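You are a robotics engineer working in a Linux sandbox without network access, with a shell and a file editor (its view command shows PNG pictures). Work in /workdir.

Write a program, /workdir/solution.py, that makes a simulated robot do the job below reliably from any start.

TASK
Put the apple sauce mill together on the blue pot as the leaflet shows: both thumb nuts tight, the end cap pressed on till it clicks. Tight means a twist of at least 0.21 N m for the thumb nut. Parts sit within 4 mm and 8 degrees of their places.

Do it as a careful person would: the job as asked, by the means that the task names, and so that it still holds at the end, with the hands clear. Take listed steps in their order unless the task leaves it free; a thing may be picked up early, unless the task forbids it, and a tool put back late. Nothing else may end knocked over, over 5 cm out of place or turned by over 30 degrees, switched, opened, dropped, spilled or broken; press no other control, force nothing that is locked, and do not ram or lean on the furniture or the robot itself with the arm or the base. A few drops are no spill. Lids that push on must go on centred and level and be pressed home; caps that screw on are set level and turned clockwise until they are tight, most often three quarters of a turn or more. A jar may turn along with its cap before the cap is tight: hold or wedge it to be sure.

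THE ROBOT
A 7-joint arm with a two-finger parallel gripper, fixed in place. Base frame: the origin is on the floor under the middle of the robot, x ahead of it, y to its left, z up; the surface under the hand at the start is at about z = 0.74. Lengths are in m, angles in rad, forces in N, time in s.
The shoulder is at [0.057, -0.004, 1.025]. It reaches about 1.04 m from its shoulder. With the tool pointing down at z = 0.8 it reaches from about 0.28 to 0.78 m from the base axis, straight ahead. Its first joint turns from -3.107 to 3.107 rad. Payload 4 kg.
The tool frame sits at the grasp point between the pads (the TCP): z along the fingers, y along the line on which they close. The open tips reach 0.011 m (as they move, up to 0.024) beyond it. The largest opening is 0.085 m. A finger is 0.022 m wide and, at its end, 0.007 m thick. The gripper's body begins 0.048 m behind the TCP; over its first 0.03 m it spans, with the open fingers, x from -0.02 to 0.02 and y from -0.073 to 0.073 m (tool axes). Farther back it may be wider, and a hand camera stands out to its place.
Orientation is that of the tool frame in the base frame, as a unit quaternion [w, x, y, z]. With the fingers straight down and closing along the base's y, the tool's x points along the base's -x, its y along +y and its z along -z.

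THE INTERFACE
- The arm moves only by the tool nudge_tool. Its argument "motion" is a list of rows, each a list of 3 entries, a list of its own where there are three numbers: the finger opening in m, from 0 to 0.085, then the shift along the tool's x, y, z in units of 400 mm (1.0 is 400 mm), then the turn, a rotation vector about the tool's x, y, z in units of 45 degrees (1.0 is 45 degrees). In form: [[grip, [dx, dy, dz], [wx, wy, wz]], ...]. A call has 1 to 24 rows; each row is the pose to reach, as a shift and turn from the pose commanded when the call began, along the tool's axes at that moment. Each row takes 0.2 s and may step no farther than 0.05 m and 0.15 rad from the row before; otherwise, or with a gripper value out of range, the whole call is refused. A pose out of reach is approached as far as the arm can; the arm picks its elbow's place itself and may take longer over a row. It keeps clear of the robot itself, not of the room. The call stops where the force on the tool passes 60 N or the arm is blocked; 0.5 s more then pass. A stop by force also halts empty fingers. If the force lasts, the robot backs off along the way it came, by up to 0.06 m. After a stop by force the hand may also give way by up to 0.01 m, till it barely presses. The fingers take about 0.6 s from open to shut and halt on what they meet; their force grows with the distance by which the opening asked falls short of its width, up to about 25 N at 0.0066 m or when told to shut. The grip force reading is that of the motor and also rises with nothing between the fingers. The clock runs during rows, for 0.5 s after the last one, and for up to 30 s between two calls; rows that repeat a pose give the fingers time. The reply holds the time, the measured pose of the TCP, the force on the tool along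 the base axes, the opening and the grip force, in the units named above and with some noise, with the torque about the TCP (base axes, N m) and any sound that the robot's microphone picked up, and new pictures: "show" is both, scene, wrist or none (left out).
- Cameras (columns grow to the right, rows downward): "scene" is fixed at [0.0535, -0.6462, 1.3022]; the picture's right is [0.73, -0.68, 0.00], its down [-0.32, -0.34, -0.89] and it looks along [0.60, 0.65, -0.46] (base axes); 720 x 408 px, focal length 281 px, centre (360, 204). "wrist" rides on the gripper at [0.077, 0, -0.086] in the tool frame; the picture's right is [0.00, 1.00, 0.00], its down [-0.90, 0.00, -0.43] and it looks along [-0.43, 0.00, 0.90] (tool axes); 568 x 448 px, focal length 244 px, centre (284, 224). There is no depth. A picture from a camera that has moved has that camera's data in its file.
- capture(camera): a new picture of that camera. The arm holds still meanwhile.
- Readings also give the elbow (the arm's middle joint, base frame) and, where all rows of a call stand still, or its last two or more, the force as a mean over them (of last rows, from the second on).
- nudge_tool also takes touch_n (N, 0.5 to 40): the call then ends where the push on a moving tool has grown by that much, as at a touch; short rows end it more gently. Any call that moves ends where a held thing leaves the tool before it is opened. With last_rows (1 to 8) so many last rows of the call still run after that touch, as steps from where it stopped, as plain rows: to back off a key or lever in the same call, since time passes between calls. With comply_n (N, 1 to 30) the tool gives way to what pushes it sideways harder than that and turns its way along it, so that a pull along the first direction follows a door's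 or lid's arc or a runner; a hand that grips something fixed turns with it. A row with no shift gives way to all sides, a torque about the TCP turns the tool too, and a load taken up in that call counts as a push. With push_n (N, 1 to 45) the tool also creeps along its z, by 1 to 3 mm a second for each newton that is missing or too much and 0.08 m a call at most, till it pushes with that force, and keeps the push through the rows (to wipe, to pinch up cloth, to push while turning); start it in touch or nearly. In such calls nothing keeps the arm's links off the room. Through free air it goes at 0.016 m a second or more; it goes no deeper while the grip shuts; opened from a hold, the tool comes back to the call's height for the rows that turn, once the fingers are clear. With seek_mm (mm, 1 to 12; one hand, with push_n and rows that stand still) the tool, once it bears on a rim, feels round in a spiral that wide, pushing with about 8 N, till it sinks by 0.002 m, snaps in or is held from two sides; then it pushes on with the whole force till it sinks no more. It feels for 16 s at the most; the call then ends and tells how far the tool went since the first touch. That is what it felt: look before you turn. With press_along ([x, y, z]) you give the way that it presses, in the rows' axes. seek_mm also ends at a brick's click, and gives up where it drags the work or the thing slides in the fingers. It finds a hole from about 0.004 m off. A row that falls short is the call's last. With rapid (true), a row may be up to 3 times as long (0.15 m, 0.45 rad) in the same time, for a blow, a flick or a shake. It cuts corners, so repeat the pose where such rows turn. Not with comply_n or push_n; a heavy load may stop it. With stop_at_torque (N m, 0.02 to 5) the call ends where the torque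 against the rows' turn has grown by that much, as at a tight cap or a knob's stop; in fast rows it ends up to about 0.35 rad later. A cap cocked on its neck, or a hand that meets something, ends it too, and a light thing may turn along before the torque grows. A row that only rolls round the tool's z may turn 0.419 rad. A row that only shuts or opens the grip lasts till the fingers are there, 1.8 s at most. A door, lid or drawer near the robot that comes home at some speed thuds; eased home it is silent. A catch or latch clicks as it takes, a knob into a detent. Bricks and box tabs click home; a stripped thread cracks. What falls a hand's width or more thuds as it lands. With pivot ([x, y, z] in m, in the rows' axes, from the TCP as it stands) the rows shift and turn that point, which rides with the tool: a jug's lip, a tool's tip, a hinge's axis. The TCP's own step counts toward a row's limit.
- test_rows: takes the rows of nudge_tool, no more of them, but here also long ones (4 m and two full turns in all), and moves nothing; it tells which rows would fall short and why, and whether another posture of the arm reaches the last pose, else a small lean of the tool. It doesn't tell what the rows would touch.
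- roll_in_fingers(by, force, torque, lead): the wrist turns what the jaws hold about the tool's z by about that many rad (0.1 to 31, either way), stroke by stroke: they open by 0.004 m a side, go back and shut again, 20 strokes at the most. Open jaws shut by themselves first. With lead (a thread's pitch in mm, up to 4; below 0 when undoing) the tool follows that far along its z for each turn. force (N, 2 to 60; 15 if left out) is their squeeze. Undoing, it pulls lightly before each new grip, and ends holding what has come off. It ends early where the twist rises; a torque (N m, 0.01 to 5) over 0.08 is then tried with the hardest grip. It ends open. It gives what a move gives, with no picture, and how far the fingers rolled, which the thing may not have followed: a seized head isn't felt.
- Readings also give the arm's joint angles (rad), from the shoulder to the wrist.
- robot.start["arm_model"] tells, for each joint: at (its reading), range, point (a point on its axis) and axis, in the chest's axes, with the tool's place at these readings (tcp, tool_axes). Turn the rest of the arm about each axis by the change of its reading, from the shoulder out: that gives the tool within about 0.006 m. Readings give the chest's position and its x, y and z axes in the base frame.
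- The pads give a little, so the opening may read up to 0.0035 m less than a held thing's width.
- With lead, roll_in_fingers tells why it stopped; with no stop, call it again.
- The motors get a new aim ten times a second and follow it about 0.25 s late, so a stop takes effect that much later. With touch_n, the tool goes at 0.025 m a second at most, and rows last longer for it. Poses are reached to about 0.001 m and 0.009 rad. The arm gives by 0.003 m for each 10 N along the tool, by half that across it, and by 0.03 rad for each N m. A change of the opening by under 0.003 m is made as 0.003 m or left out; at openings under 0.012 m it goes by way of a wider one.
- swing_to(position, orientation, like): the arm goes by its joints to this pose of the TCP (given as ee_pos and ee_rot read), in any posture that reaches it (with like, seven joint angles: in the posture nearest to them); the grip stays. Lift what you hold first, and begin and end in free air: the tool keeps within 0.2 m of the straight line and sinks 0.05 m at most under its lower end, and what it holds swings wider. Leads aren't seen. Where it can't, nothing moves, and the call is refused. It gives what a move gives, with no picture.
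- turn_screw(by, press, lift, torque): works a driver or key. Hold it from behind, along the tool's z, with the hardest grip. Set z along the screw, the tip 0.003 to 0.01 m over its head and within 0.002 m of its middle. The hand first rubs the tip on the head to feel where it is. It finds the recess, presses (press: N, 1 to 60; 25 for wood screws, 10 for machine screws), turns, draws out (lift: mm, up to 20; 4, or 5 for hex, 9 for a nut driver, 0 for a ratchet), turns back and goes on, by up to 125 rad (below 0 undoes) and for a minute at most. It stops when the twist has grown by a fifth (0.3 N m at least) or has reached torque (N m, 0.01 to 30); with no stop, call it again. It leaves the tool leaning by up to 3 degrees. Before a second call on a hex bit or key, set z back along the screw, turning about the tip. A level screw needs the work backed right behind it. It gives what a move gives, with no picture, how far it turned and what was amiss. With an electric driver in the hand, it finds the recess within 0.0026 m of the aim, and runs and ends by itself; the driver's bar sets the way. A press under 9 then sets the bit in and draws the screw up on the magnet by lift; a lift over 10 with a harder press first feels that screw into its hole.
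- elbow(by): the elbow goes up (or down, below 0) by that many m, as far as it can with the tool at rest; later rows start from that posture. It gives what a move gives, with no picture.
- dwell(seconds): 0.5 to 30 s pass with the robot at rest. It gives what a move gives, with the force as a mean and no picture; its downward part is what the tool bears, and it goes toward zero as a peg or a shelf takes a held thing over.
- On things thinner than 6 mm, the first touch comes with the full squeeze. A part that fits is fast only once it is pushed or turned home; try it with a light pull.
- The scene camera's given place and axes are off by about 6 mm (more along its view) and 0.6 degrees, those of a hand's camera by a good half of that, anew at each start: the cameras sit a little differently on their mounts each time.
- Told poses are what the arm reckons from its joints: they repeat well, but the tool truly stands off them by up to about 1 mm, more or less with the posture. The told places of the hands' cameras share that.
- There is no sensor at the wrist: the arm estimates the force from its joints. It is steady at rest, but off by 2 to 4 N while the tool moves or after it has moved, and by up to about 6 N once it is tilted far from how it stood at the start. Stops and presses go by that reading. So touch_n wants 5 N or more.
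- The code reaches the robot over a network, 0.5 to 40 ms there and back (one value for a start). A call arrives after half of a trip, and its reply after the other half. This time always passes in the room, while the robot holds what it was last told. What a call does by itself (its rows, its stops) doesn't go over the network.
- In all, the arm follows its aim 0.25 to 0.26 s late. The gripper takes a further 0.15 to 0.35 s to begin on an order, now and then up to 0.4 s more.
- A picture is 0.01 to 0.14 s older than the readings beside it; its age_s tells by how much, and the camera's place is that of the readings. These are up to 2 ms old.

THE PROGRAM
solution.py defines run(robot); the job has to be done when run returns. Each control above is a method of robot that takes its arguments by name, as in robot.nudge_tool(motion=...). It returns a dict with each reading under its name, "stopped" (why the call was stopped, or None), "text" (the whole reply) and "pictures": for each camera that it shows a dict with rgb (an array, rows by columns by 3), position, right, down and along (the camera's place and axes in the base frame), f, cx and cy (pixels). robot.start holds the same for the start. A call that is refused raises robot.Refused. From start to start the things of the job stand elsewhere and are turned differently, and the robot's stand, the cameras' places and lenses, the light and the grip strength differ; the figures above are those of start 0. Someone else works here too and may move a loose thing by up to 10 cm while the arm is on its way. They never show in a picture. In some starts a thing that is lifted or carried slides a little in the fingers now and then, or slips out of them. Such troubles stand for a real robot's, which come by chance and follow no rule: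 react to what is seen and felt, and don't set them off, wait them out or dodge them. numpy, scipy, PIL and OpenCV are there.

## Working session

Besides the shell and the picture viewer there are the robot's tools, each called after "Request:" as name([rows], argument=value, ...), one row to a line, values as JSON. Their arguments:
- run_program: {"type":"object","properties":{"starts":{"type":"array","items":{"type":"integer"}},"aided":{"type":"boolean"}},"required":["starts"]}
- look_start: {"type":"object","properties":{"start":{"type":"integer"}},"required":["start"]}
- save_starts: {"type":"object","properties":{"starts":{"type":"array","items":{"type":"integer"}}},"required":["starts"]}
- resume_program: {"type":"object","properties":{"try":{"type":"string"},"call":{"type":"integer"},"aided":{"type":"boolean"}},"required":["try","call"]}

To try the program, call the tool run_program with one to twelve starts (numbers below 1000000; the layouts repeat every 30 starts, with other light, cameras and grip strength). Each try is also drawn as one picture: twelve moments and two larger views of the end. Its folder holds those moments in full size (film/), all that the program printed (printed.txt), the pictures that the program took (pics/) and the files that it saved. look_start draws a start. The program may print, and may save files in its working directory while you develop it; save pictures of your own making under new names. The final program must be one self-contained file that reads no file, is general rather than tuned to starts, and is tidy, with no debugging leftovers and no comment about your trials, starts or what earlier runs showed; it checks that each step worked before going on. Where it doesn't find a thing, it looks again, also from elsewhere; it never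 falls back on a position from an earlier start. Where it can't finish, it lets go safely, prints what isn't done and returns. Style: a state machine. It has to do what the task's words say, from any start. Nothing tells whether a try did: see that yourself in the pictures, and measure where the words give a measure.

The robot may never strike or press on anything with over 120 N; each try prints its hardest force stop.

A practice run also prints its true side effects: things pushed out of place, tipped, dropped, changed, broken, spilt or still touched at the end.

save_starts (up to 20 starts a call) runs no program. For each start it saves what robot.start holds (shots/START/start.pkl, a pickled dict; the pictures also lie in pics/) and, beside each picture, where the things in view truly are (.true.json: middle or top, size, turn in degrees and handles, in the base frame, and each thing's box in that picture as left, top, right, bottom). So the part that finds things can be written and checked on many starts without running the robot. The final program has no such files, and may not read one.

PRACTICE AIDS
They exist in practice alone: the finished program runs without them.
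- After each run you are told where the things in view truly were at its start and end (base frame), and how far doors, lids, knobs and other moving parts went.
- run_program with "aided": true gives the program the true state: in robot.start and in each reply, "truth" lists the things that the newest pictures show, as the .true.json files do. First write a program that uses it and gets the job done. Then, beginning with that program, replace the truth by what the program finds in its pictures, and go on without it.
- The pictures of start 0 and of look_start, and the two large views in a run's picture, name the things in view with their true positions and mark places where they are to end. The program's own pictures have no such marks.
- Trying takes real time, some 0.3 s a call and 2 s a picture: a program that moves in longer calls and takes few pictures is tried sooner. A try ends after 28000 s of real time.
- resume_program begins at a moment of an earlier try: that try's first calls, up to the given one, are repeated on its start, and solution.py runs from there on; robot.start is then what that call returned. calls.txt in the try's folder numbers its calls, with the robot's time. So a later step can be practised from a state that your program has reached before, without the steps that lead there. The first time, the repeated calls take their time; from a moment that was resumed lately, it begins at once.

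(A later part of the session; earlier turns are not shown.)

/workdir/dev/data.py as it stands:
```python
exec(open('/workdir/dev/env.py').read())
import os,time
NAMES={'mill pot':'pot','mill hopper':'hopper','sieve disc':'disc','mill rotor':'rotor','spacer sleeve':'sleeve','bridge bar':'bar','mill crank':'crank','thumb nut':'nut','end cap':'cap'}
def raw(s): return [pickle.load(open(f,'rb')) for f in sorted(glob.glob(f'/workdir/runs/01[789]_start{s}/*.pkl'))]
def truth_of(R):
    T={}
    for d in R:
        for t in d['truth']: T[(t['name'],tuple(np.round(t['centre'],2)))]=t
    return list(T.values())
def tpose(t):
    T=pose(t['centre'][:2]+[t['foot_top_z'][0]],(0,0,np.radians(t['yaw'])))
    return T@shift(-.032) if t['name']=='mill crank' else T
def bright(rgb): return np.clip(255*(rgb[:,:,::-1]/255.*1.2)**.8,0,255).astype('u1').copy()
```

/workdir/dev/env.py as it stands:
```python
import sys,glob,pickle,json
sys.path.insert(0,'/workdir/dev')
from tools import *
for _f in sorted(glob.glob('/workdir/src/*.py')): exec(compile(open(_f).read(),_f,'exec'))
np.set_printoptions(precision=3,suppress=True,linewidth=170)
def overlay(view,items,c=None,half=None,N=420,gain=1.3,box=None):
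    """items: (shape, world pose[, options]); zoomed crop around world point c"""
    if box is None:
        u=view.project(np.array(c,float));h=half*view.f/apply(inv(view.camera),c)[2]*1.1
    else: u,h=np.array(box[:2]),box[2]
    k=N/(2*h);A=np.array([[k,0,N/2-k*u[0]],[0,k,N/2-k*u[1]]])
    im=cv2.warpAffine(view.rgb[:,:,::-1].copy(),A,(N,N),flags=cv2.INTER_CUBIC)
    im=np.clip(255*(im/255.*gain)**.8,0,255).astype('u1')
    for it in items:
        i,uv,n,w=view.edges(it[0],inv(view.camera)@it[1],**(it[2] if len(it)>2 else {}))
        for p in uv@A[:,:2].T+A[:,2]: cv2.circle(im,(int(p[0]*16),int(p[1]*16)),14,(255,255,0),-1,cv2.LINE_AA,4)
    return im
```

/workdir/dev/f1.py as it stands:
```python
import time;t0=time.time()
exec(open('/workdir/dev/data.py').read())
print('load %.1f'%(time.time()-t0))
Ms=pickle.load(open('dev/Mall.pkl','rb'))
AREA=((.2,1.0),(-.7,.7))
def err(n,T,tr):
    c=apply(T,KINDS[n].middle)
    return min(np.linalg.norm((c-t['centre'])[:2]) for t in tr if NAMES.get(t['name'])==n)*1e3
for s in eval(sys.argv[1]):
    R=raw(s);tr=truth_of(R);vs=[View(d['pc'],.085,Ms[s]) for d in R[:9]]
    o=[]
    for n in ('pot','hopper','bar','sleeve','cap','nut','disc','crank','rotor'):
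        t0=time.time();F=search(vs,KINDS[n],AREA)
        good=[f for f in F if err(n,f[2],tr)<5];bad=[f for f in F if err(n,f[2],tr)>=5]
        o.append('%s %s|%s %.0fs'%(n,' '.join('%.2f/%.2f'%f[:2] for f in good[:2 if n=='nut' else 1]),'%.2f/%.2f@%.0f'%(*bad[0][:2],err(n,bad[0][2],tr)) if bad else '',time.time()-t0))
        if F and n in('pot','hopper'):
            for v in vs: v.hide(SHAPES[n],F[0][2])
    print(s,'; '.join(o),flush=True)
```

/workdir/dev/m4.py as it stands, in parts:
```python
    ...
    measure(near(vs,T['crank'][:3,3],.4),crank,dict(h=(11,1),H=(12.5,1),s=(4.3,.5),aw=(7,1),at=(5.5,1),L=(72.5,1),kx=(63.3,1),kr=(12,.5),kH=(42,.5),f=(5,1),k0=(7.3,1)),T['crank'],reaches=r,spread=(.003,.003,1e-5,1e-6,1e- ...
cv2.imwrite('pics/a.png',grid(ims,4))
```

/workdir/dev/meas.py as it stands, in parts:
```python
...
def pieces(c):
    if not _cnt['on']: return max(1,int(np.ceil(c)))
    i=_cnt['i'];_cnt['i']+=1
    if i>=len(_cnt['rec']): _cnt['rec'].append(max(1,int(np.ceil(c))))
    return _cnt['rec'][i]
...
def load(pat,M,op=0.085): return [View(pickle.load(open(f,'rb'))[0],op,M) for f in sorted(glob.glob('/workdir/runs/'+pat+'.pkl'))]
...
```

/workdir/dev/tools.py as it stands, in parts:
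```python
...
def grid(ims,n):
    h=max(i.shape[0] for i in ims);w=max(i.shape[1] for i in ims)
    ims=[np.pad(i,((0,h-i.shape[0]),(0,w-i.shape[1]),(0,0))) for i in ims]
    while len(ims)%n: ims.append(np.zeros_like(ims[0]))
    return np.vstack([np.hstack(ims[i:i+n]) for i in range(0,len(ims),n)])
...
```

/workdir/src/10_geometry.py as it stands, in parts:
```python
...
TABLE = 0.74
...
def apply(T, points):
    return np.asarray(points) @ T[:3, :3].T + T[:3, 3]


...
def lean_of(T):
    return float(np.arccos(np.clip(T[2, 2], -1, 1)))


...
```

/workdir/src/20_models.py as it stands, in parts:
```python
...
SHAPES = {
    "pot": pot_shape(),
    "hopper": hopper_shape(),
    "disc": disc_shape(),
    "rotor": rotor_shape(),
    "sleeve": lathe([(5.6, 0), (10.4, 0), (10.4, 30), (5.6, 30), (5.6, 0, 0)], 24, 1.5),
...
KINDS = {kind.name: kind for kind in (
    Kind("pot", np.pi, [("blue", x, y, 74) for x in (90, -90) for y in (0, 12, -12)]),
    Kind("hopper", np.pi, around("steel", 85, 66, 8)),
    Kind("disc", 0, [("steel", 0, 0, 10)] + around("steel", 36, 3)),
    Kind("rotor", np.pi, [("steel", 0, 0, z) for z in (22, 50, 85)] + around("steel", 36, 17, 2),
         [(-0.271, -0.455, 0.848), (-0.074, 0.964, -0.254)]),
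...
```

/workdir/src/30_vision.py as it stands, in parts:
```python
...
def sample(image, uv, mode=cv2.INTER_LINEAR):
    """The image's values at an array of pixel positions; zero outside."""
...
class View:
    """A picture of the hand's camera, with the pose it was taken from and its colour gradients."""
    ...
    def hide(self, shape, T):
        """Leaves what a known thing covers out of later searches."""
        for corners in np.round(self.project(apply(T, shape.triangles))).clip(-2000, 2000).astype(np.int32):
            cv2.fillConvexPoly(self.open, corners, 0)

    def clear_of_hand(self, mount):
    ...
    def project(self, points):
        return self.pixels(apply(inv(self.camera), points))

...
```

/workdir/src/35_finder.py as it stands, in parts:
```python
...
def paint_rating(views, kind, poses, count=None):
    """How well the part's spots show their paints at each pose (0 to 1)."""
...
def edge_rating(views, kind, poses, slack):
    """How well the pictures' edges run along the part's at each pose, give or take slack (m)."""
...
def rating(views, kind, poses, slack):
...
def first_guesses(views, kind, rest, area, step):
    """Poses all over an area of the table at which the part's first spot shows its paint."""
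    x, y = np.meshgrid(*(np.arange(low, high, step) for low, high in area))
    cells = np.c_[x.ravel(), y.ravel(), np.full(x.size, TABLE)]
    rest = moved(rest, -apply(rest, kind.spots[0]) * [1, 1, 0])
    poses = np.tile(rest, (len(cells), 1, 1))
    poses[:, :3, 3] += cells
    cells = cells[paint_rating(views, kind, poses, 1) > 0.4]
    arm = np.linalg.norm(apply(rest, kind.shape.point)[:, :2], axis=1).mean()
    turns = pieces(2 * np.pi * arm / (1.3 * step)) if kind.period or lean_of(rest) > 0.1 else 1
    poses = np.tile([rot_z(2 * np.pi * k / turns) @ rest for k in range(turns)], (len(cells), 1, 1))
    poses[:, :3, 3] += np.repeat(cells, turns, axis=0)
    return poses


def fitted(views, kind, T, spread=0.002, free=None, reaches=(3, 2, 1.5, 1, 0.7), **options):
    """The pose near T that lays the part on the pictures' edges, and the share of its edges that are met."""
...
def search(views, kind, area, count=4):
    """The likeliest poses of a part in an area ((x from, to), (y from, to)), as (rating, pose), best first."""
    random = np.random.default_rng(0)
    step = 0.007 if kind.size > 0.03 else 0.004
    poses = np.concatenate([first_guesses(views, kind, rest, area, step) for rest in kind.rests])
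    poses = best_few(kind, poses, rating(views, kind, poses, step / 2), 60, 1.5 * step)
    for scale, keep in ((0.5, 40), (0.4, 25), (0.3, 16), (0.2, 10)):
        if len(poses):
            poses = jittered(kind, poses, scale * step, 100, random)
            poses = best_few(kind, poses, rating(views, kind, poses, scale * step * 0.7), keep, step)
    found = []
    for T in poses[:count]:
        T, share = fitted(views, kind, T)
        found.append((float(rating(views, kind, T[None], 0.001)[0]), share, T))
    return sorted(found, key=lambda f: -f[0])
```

```bash
cd /workdir && sed -i 's/    step = 0.007 if kind.size > 0.03 else 0.004/    step = float(np.clip(kind.size \/ 9, 0.004, 0.012))/' src/35_finder.py && export OMP_NUM_THREADS=1 OPENBLAS_NUM_THREADS=1 && (python dev/f1.py 'range(0,15)' > /tmp/o1 & python dev/f1.py 'range(15,30)' > /tmp/o2; wait; cat /tmp/o1 /tmp/o2 | sed -E 's/\|[0-9.\/]+@[0-9]{1,2} / /g; s/ [0-3]s//g')
```

```text
load 1.2
0 pot 0.71/0.66|; hopper 0.49/0.57| 4s; bar 0.84/0.87; sleeve 0.70/0.72|; cap 0.71/0.70|; nut 0.70/0.71 0.70/0.71|; disc 0.65/0.66|; crank 0.53/0.59; rotor 0.52/0.64| 8s
1 pot 0.74/0.63; hopper 0.52/0.44|; bar 0.85/0.71; sleeve 0.73/0.62|; cap 0.66/0.61|0.00/0.29@518; nut 0.70/0.60 0.70/0.60|; disc 0.73/0.61|; crank 0.50/0.49|0.30/0.17@162; rotor 0.53/0.55| 7s
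2 pot 0.75/0.71|; hopper 0.51/0.51| 4s; bar 0.83/0.86; sleeve 0.45/0.71|; cap 0.77/0.68|0.43/0.32@624; nut 0.73/0.69 0.73/0.69|; disc 0.73/0.74|; crank 0.46/0.56|; rotor 0.49/0.57|0.32/0.41@470 7s
3 pot 0.71/0.66; hopper 0.46/0.58| 4s; bar 0.85/0.83; sleeve 0.66/0.70|; cap 0.69/0.66|0.35/0.31@422; nut 0.73/0.70 0.73/0.70|; disc 0.74/0.66; crank 0.44/0.53; rotor 0.51/0.62| 8s
4 pot 0.73/0.69|; hopper 0.50/0.60|; bar 0.85/0.89; sleeve 0.62/0.71|; cap 0.78/0.67|; nut 0.70/0.69 0.70/0.69|; disc 0.60/0.58|; crank 0.53/0.60|; rotor 0.48/0.60| 7s
5 pot 0.73/0.58; hopper 0.49/0.43|; bar 0.86/0.79; sleeve 0.63/0.63|; cap 0.73/0.56|0.00/0.32@515; nut 0.71/0.62 0.71/0.62|; disc 0.65/0.60; crank 0.59/0.54; rotor 0.50/0.56| 6s
6 pot 0.70/0.60|; hopper 0.46/0.51| 4s; bar 0.85/0.84; sleeve 0.71/0.69|; cap 0.66/0.55|0.43/0.39@664; nut 0.65/0.66 0.65/0.64|; disc 0.79/0.74|; crank 0.51/0.57; rotor 0.47/0.54| 10s
7 pot 0.74/0.69; hopper 0.48/0.55|; bar 0.84/0.87; sleeve 0.73/0.72|; cap 0.70/0.63|0.24/0.32@485; nut 0.73/0.68 0.73/0.68|; disc 0.72/0.67|; crank 0.53/0.61|; rotor |0.25/0.19@531 6s
8 pot 0.70/0.61; hopper 0.44/0.45| 4s; bar 0.84/0.83; sleeve 0.65/0.63|; cap 0.68/0.60|0.33/0.36@465; nut 0.67/0.65 0.67/0.65|; disc 0.65/0.65; crank 0.49/0.55|; rotor |0.26/0.22@590 8s
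9 pot 0.73/0.64|; hopper 0.61/0.53|; bar 0.83/0.82; sleeve 0.75/0.63|; cap 0.62/0.53|0.29/0.36@542; nut 0.77/0.67 0.77/0.67|; disc 0.62/0.68|0.39/0.11@485; crank 0.50/0.53|0.36/0.20@163; rotor 0.38/0.48 5s
10 pot 0.75/0.72; hopper 0.45/0.61|; bar 0.85/0.91; sleeve 0.62/0.73|; cap 0.75/0.73|0.19/0.39@515; nut 0.69/0.65 0.69/0.66|; disc 0.73/0.71|; crank 0.54/0.60|; rotor |0.27/0.16@176 6s
11 pot 0.71/0.62; hopper 0.57/0.55| 4s; bar 0.85/0.85; sleeve 0.72/0.71|; cap 0.54/0.61|0.31/0.36@545; nut 0.75/0.69 0.75/0.69|; disc 0.71/0.66; crank 0.50/0.63; rotor |0.30/0.34@643 7s
12 pot 0.76/0.71; hopper 0.50/0.55| 4s; bar 0.82/0.83; sleeve 0.68/0.74|; cap 0.73/0.68|0.34/0.33@301; nut 0.76/0.72 0.76/0.72|; disc 0.70/0.65; crank 0.55/0.62|; rotor 0.48/0.67| 7s
13 pot 0.70/0.61|; hopper 0.46/0.47| 5s; bar 0.83/0.78; sleeve 0.24/0.32; cap 0.67/0.51|0.18/0.34@512; nut 0.68/0.59 0.68/0.58|; disc 0.74/0.63|; crank 0.38/0.41|0.24/0.18@630; rotor 0.44/0.50| 9s
14 pot 0.74/0.65; hopper 0.48/0.60| 4s; bar 0.86/0.87; sleeve 0.74/0.72|; cap 0.69/0.65|; nut 0.74/0.70 0.74/0.70|; disc 0.70/0.67|; crank 0.51/0.53; rotor 0.41/0.54|0.25/0.37@430 7s
load 1.2
15 pot 0.74/0.68; hopper 0.55/0.58| 4s; bar 0.84/0.77; sleeve 0.67/0.65|; cap 0.75/0.68|0.32/0.35@409; nut 0.66/0.63 0.66/0.64|; disc 0.78/0.77; crank 0.49/0.59; rotor 0.53/0.62| 7s
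16 pot 0.75/0.65; hopper 0.55/0.60|; bar 0.87/0.88; sleeve 0.73/0.74; cap 0.65/0.65|0.40/0.28@680; nut 0.75/0.75 0.75/0.74|; disc 0.73/0.71|; crank 0.54/0.60|; rotor |0.27/0.17@421 7s
17 pot 0.73/0.64; hopper 0.45/0.58|; bar 0.86/0.86; sleeve 0.58/0.62|; cap 0.67/0.57|0.38/0.32@589; nut 0.71/0.67 0.71/0.69|; disc 0.76/0.72|; crank 0.50/0.54; rotor |0.27/0.26@520 7s
18 pot 0.74/0.64|; hopper 0.60/0.54|; bar 0.82/0.77; sleeve 0.54/0.66|; cap 0.72/0.58|0.21/0.36@608; nut 0.65/0.64 0.65/0.68|; disc 0.67/0.60|; crank 0.54/0.56; rotor 0.50/0.57| 7s
19 pot 0.72/0.58; hopper |0.35/0.21@398; bar 0.85/0.83; sleeve 0.71/0.69|; cap 0.64/0.57|0.47/0.32@579; nut 0.75/0.70 0.75/0.70|; disc 0.79/0.68|; crank 0.52/0.53|; rotor 0.46/0.58| 6s
20 pot 0.69/0.60; hopper 0.52/0.47| 4s; bar 0.82/0.77; sleeve 0.58/0.59|; cap 0.71/0.55|0.18/0.33@348; nut 0.70/0.63 0.69/0.63|; disc 0.77/0.67|; crank 0.49/0.53|; rotor 0.46/0.56| 7s
21 pot 0.72/0.65|; hopper 0.39/0.52| 4s; bar 0.81/0.75; sleeve 0.43/0.69; cap 0.74/0.65|0.34/0.28@245; nut 0.70/0.72 0.70/0.72|; disc 0.77/0.74|; crank 0.56/0.60|; rotor 0.49/0.60| 7s
22 pot 0.75/0.61|; hopper 0.58/0.57|; bar 0.84/0.83; sleeve 0.72/0.71|; cap 0.70/0.65|0.38/0.35@693; nut 0.71/0.68 0.71/0.68|; disc 0.79/0.77|; crank 0.49/0.59; rotor 0.53/0.60| 6s
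23 pot 0.74/0.65|; hopper 0.52/0.59| 4s; bar 0.82/0.88; sleeve 0.62/0.73|; cap 0.76/0.69|0.40/0.33@462; nut 0.64/0.70 0.64/0.69|; disc 0.73/0.73; crank 0.55/0.61|; rotor 0.53/0.65|0.27/0.35@582 8s
24 pot 0.71/0.67; hopper 0.50/0.54|; bar 0.86/0.87; sleeve 0.67/0.71|; cap 0.74/0.66|; nut 0.74/0.71 0.73/0.71|; disc 0.71/0.68|; crank 0.53/0.65|; rotor 0.51/0.64| 6s
25 pot 0.72/0.65; hopper 0.51/0.53| 4s; bar 0.84/0.86; sleeve 0.71/0.68|; cap 0.69/0.54|0.33/0.33@387; nut 0.75/0.69 0.75/0.69|; disc 0.78/0.68|; crank 0.47/0.52|; rotor |0.23/0.25@426 6s
26 pot 0.72/0.68; hopper 0.54/0.58|; bar 0.82/0.84; sleeve 0.75/0.75|; cap 0.70/0.66|0.00/0.33@766; nut 0.68/0.70 0.68/0.71|; disc 0.75/0.70|; crank 0.52/0.57|; rotor 0.29/0.38|0.26/0.30@848 7s
27 pot 0.73/0.67; hopper 0.46/0.59|; bar 0.86/0.89; sleeve 0.59/0.73|; cap 0.79/0.72|0.32/0.30@228; nut 0.75/0.69 0.75/0.69|; disc 0.59/0.63; crank 0.54/0.66; rotor 0.50/0.64| 6s
28 pot 0.69/0.61|; hopper 0.49/0.59| 6s; bar 0.87/0.84; sleeve 0.57/0.68|; cap 0.72/0.66|; nut 0.73/0.69 0.73/0.69|; disc 0.68/0.72|; crank 0.53/0.63|0.30/0.23@139; rotor 0.51/0.63| 10s
29 pot 0.76/0.66|; hopper 0.54/0.65| 4s; bar 0.83/0.84; sleeve 0.71/0.75|; cap 0.71/0.71|; nut 0.71/0.73 0.71/0.73|; disc 0.78/0.81|; crank 0.55/0.63|; rotor |0.25/0.35@415 7s
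```

```bash
cd /workdir && cat > /tmp/a.py <<'E'
exec(open('/workdir/dev/data.py').read())
Ms=pickle.load(open('dev/Mall.pkl','rb'))
AREA=((.2,1.0),(-.7,.7));ims=[]
for s,n in [(7,'rotor'),(8,'rotor'),(10,'rotor'),(16,'rotor'),(25,'rotor'),(29,'rotor'),(19,'hopper'),(13,'sleeve')]:
    R=raw(s);tr=truth_of(R);vs=[View(d['pc'],.085,Ms[s]) for d in R[:9]];K=KINDS[n]
    TT={NAMES[t['name']]:tpose(t) for t in tr if t['name'] in NAMES}
    for v in vs:
        v.hide(SHAPES['pot'],TT['pot'])
        if n!='hopper': v.hide(SHAPES['hopper'],TT['hopper'])
    T=TT[n];step=float(np.clip(K.size/9,.004,.012))
    P=first_guesses(vs,K,K.rests[0],AREA,step);r=rating(vs,K,P,step/2)
    d=np.linalg.norm(P[:,:2,3]-T[:2,3],axis=1)
    print(s,n,'paint1',paint_rating(vs,K,T[None],1),'paint',paint_rating(vs,K,T[None]),'edge',edge_rating(vs,K,T[None],step/2),edge_rating(vs,K,T[None],.001),len(P),'near',(d<step).sum(),r[d<step].max() if (d<step).any() else '', 'rank',(r>r[d<step].max()).sum() if (d<step).any() else '',r.max(),fitted(vs,K,T)[1])
    vv=sorted(vs,key=lambda v:-sample(v.open,v.project(apply(T,K.spots)),0).mean()+np.linalg.norm(v.camera[:3,3]-T[:3,3]))[:2]
    ims+=[overlay(v,[],apply(T,K.middle),K.size*1.2,N=200) for v in vv]
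cv2.imwrite('pics/a.png',grid(ims,8))
E
python /tmp/a.py
```

```text
7 rotor paint1 [0.972] paint [0.914] edge [0.384] [0.463] 36708 near 24 0.20246280170892023 rank 0 0.20246280170892023 0.617256357632959
8 rotor paint1 [0.968] paint [0.925] edge [0.408] [0.485] 44772 near 12 0.15763549408800392 rank 16 0.2079761054839748 0.569941907836157
10 rotor paint1 [0.968] paint [0.797] edge [0.418] [0.479] 36108 near 18 0.20768858246750885 rank 0 0.20768858246750885 0.627668732250234
16 rotor paint1 [0.952] paint [0.775] edge [0.39] [0.422] 36714 near 24 0.1859246594074122 rank 0 0.1859246594074122 0.6090795222283288
25 rotor paint1 [0.962] paint [0.762] edge [0.352] [0.379] 37200 near 18 0.14519220577591507 rank 24 0.20646806946374419 0.5537820286553504
29 rotor paint1 [0.972] paint [0.909] edge [0.386] [0.464] 39174 near 24 0.15298589096758927 rank 5 0.1604519357214441 0.6437379227443966
19 hopper paint1 [0.] paint [0.652] edge [0.298] [0.256] 76800 near 44 0.2855913790170513 rank 8 0.3080581017498925 0.5724834277363107
13 sleeve paint1 [0.833] paint [0.5] edge [0.298] [0.297] 62 near 1 0.29076784722182214 rank 0 0.29076784722182214 0.6130597828180734
```

View /workdir/pics/a.png

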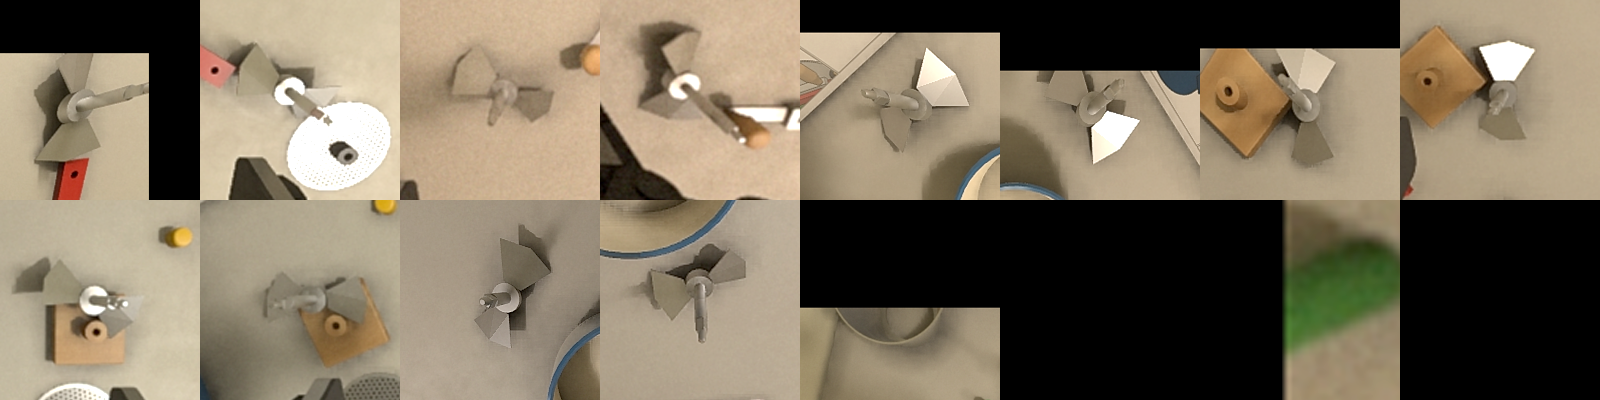

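```bash
cd /workdir && python - <<'E'
s=open('src/35_finder.py').read()
s=s.replace('''    arm = np.linalg.norm(apply(rest, kind.shape.point)[:, :2], axis=1).mean()
    turns = pieces(2 * np.pi * arm / (1.3 * step)) if kind.period or lean_of(rest) > 0.1 else 1
''','''    arm = np.linalg.norm(apply(rest, kind.shape.point)[:, :2], axis=1).max()
    turns = pieces(2 * np.pi * arm / (2 * step)) if kind.period or lean_of(rest) > 0.1 else 1
''')
s=s.replace("step = float(np.clip(kind.size / 9, 0.004, 0.012))","step = float(np.clip(kind.size / 8, 0.004, 0.012))")
s+='''

def clutter_in(views, area):
    """Points of the wooden and black things that stand about: places that show so in every picture."""
    x, y, z = np.meshgrid(*(np.arange(low, high, 0.008) for low, high in area),
                          TABLE + np.arange(0.012, 0.14, 0.01), indexing="ij")
    points = np.stack([x, y, z], axis=-1).astype(np.float32)
    shown, seen = np.zeros((2,) + x.shape)
    for view in views:
        uv = view.project(points)
        free = sample(view.open, uv, cv2.INTER_NEAREST)
        foreign = cv2.dilate(np.maximum(view.paints["wood"], view.paints["black"] ** 4), np.ones((3, 3), np.uint8))
        shown += free * (sample(foreign, uv, cv2.INTER_NEAREST) > 0.6)
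        seen += free
    solid = (seen >= 2) & (shown >= seen)
    solid[..., 1:] = np.logical_and.accumulate(solid[..., 1:], axis=2)
    return points[solid].astype(float)
'''
open('src/35_finder.py','w').write(s)
s=open('src/30_vision.py').read()
s=s.replace('''        for corners in np.round(self.project(apply(T, shape.triangles))).clip(-2000, 2000).astype(np.int32):
            cv2.fillConvexPoly(self.open, corners, 0)
''','''        mask = np.ones_like(self.open)
        for corners in np.round(self.project(apply(T, shape.triangles))).clip(-2000, 2000).astype(np.int32):
            cv2.fillConvexPoly(mask, corners, 0)
        self.open *= cv2.erode(mask, np.ones((5, 5), np.uint8))
''')
open('src/30_vision.py','w').write(s)
E
cat > dev/f2.py <<'E'
exec(open('/workdir/dev/data.py').read())
Ms=pickle.load(open('dev/Mall.pkl','rb'))
AREA=((.2,1.0),(-.7,.7))
def err(n,T,tr):
    c=apply(T,KINDS[n].middle)
    return min(np.linalg.norm((c-t['centre'])[:2]) for t in tr if NAMES.get(t['name'])==n)*1e3
for s in eval(sys.argv[1]):
    R=raw(s);tr=truth_of(R);vs=[View(d['pc'],.085,Ms[s]) for d in R[:12]]
    W={};o=[]
    for n in ('pot','hopper','bar','sleeve','cap','nut','nut2','crank','rotor','disc'):
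        k=n.rstrip('2');F=search(vs,KINDS[k],AREA,3)
        W[n]=F[0][2];e=err(k,W[n],tr)
        if e>1.5 or F[0][1]<.45 or k=='rotor':o.append('%s %.2f/%.2f e%.1f lean %.0f z%.1f'%(n,*F[0][:2],e,np.degrees(lean_of(W[n])),(apply(W[n],SHAPES[k].point)[:,2].min()-TABLE)*1e3))
        for v in vs: v.hide(SHAPES[k],W[n])
    W['clutter']=clutter_in(vs[:9],AREA)
    pickle.dump(W,open(f'/workdir/dev/W{s}.pk','wb'))
    print(s,'; '.join(o),len(W['clutter']),flush=True)
E
export OMP_NUM_THREADS=1 OPENBLAS_NUM_THREADS=1 && time (python dev/f2.py 'range(0,15)' > /tmp/o1 & python dev/f2.py 'range(15,30)' > /tmp/o2; wait; cat /tmp/o1 /tmp/o2)
```

```text
0 rotor 0.53/0.65 e1.1 lean 0 z0.8 2812
1 hopper 0.61/0.52 e2.0 lean 0 z0.0; nut 0.70/0.60 e1.5 lean 0 z0.0; rotor 0.54/0.54 e1.5 lean 0 z0.1 3126
2 pot 0.77/0.69 e1.6 lean 0 z0.0; hopper 0.57/0.59 e2.2 lean 0 z0.0; bar 0.83/0.86 e1.7 lean 0 z0.0; sleeve 0.63/0.71 e2.0 lean 0 z0.0; nut 0.74/0.68 e2.2 lean 0 z0.0; nut2 0.66/0.70 e1.8 lean 0 z0.0; crank 0.51/0.60 e1.7 lean 0 z0.0; rotor 0.52/0.58 e1.8 lean 33 z0.3; disc 0.76/0.72 e1.8 lean 0 z0.0 2601
3 hopper 0.59/0.59 e2.0 lean 0 z0.0; crank 0.50/0.55 e1.6 lean 0 z0.0; rotor 0.54/0.62 e1.6 lean 32 z-0.1 2254
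4 pot 0.76/0.69 e2.4 lean 0 z0.0; hopper 0.65/0.62 e1.9 lean 0 z0.0; bar 0.86/0.89 e2.3 lean 0 z0.0; sleeve 0.69/0.72 e2.1 lean 0 z0.0; cap 0.78/0.66 e1.9 lean 0 z0.0; crank 0.53/0.60 e2.0 lean 0 z0.0; rotor 0.49/0.61 e2.0 lean 38 z3.3; disc 0.69/0.58 e2.6 lean 0 z0.0 3787
5 hopper 0.58/0.45 e1.0 lean 0 z0.0; cap 0.75/0.57 e1.6 lean 0 z0.0; rotor 0.50/0.56 e0.1 lean 1 z4.1 3039
6 pot 0.73/0.61 e2.2 lean 0 z0.0; hopper 0.56/0.54 e2.9 lean 0 z0.0; bar 0.86/0.84 e2.3 lean 0 z0.0; sleeve 0.73/0.69 e2.2 lean 0 z0.0; cap 0.69/0.59 e2.3 lean 0 z0.0; nut 0.70/0.66 e2.1 lean 0 z0.0; nut2 0.68/0.66 e2.1 lean 0 z0.0; crank 0.51/0.57 e2.2 lean 0 z0.0; rotor 0.48/0.55 e2.0 lean 0 z-0.1; disc 0.78/0.72 e1.6 lean 0 z0.0 2868
7 rotor 0.50/0.62 e0.1 lean 0 z-0.0 1966
8 rotor 0.51/0.57 e1.0 lean 0 z-0.0 1865
9 cap 0.68/0.55 e1.6 lean 0 z0.0; rotor 0.41/0.47 e2.4 lean 104 z1.5 840
10 pot 0.77/0.72 e1.6 lean 0 z0.0; bar 0.87/0.91 e1.6 lean 0 z0.0; crank 0.57/0.62 e1.6 lean 0 z0.0; rotor 0.50/0.62 e1.3 lean 0 z0.4 2085
11 pot 0.73/0.62 e1.8 lean 0 z0.0; hopper 0.63/0.56 e2.5 lean 0 z0.0; bar 0.86/0.84 e1.7 lean 0 z0.0; sleeve 0.73/0.71 e2.2 lean 0 z0.0; cap 0.64/0.59 e3.0 lean 0 z0.0; nut 0.76/0.70 e2.0 lean 0 z0.0; crank 0.50/0.63 e2.0 lean 0 z0.0; rotor 0.50/0.61 e1.6 lean 0 z1.3 1805
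12 pot 0.77/0.69 e1.8 lean 0 z0.0; bar 0.82/0.83 e2.0 lean 0 z0.0; cap 0.75/0.68 e1.6 lean 0 z0.0; nut 0.78/0.71 e1.5 lean 0 z0.0; rotor 0.49/0.66 e1.8 lean 0 z1.1; disc 0.70/0.65 e2.4 lean 0 z0.0 2769
13 crank 0.41/0.43 e1.5 lean 0 z0.0; rotor 0.44/0.50 e0.7 lean 0 z0.2 2449
14 hopper 0.55/0.60 e1.8 lean 0 z0.0; rotor 0.41/0.54 e1.0 lean 33 z0.2 2202
15 hopper 0.63/0.59 e2.2 lean 0 z0.0; bar 0.86/0.77 e1.7 lean 0 z0.0; sleeve 0.69/0.66 e1.6 lean 0 z0.0; cap 0.77/0.67 e1.6 lean 0 z0.0; nut 0.72/0.67 e2.1 lean 0 z0.0; nut2 0.68/0.68 e2.3 lean 0 z0.0; rotor 0.54/0.62 e1.5 lean 0 z0.1 2723
16 crank 0.54/0.60 e1.6 lean 0 z0.0; rotor 0.50/0.62 e1.2 lean 0 z0.8 2112
17 pot 0.76/0.63 e1.5 lean 0 z0.0; hopper 0.58/0.58 e2.7 lean 0 z0.0; bar 0.87/0.86 e1.8 lean 0 z0.0; nut 0.76/0.66 e2.2 lean 0 z0.0; crank 0.52/0.54 e1.5 lean 0 z0.0; rotor 0.52/0.60 e1.5 lean 0 z0.4; disc 0.78/0.73 e1.6 lean 0 z0.0 3270
18 cap 0.74/0.58 e1.7 lean 0 z0.0; nut2 0.61/0.66 e1.8 lean 0 z0.0; rotor 0.51/0.57 e1.6 lean 0 z0.7 3202
19 rotor 0.46/0.57 e0.7 lean 1 z0.4 1903
20 nut2 0.62/0.58 e1.6 lean 0 z0.0; rotor 0.47/0.57 e0.6 lean 0 z0.7; disc 0.76/0.66 e1.6 lean 0 z0.0 1468
21 hopper 0.53/0.59 e1.9 lean 0 z0.0; sleeve 0.57/0.70 e1.8 lean 0 z0.0; nut2 0.66/0.69 e2.3 lean 0 z0.0; rotor 0.48/0.57 e1.9 lean 1 z0.0 3179
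22 rotor 0.54/0.61 e0.4 lean 32 z-0.5 2867
23 bar 0.84/0.88 e1.5 lean 0 z0.0; cap 0.76/0.69 e2.0 lean 0 z0.0; nut 0.70/0.69 e1.8 lean 0 z0.0; nut2 0.66/0.74 e2.2 lean 0 z0.0; crank 0.58/0.64 e2.0 lean 0 z0.0; rotor 0.54/0.65 e1.5 lean 0 z0.7; disc 0.75/0.73 e1.7 lean 0 z0.0 3874
24 rotor 0.52/0.63 e1.2 lean 1 z1.1 1388
25 pot 0.75/0.66 e1.9 lean 0 z0.0; hopper 0.57/0.55 e1.8 lean 0 z0.0; cap 0.73/0.56 e1.8 lean 0 z0.0; nut 0.75/0.70 e2.3 lean 0 z0.0; crank 0.47/0.52 e1.9 lean 0 z0.0; rotor 0.26/0.21 e53.9 lean 100 z-12.9; disc 0.77/0.67 e1.8 lean 0 z0.0 1366
26 pot 0.74/0.68 e1.5 lean 0 z0.0; hopper 0.60/0.59 e1.7 lean 0 z0.0; cap 0.74/0.67 e1.6 lean 0 z0.0; nut 0.69/0.71 e1.7 lean 0 z0.0; nut2 0.68/0.70 e1.5 lean 0 z0.0; crank 0.55/0.57 e1.6 lean 0 z0.0; rotor 0.54/0.65 e1.0 lean 0 z0.8; disc 0.76/0.70 e1.8 lean 0 z0.0 1474
27 rotor 0.54/0.64 e1.6 lean 0 z0.5 2625
28 rotor 0.53/0.64 e1.0 lean 0 z0.2 2428
29 hopper 0.62/0.64 e1.5 lean 0 z0.0; cap 0.75/0.69 e1.5 lean 0 z0.0; nut2 0.61/0.75 e1.5 lean 0 z0.0; rotor 0.54/0.65 e1.0 lean 0 z0.4 2534
real	7m26.492s
user	14m15.485s
sys	0m5.214s
```

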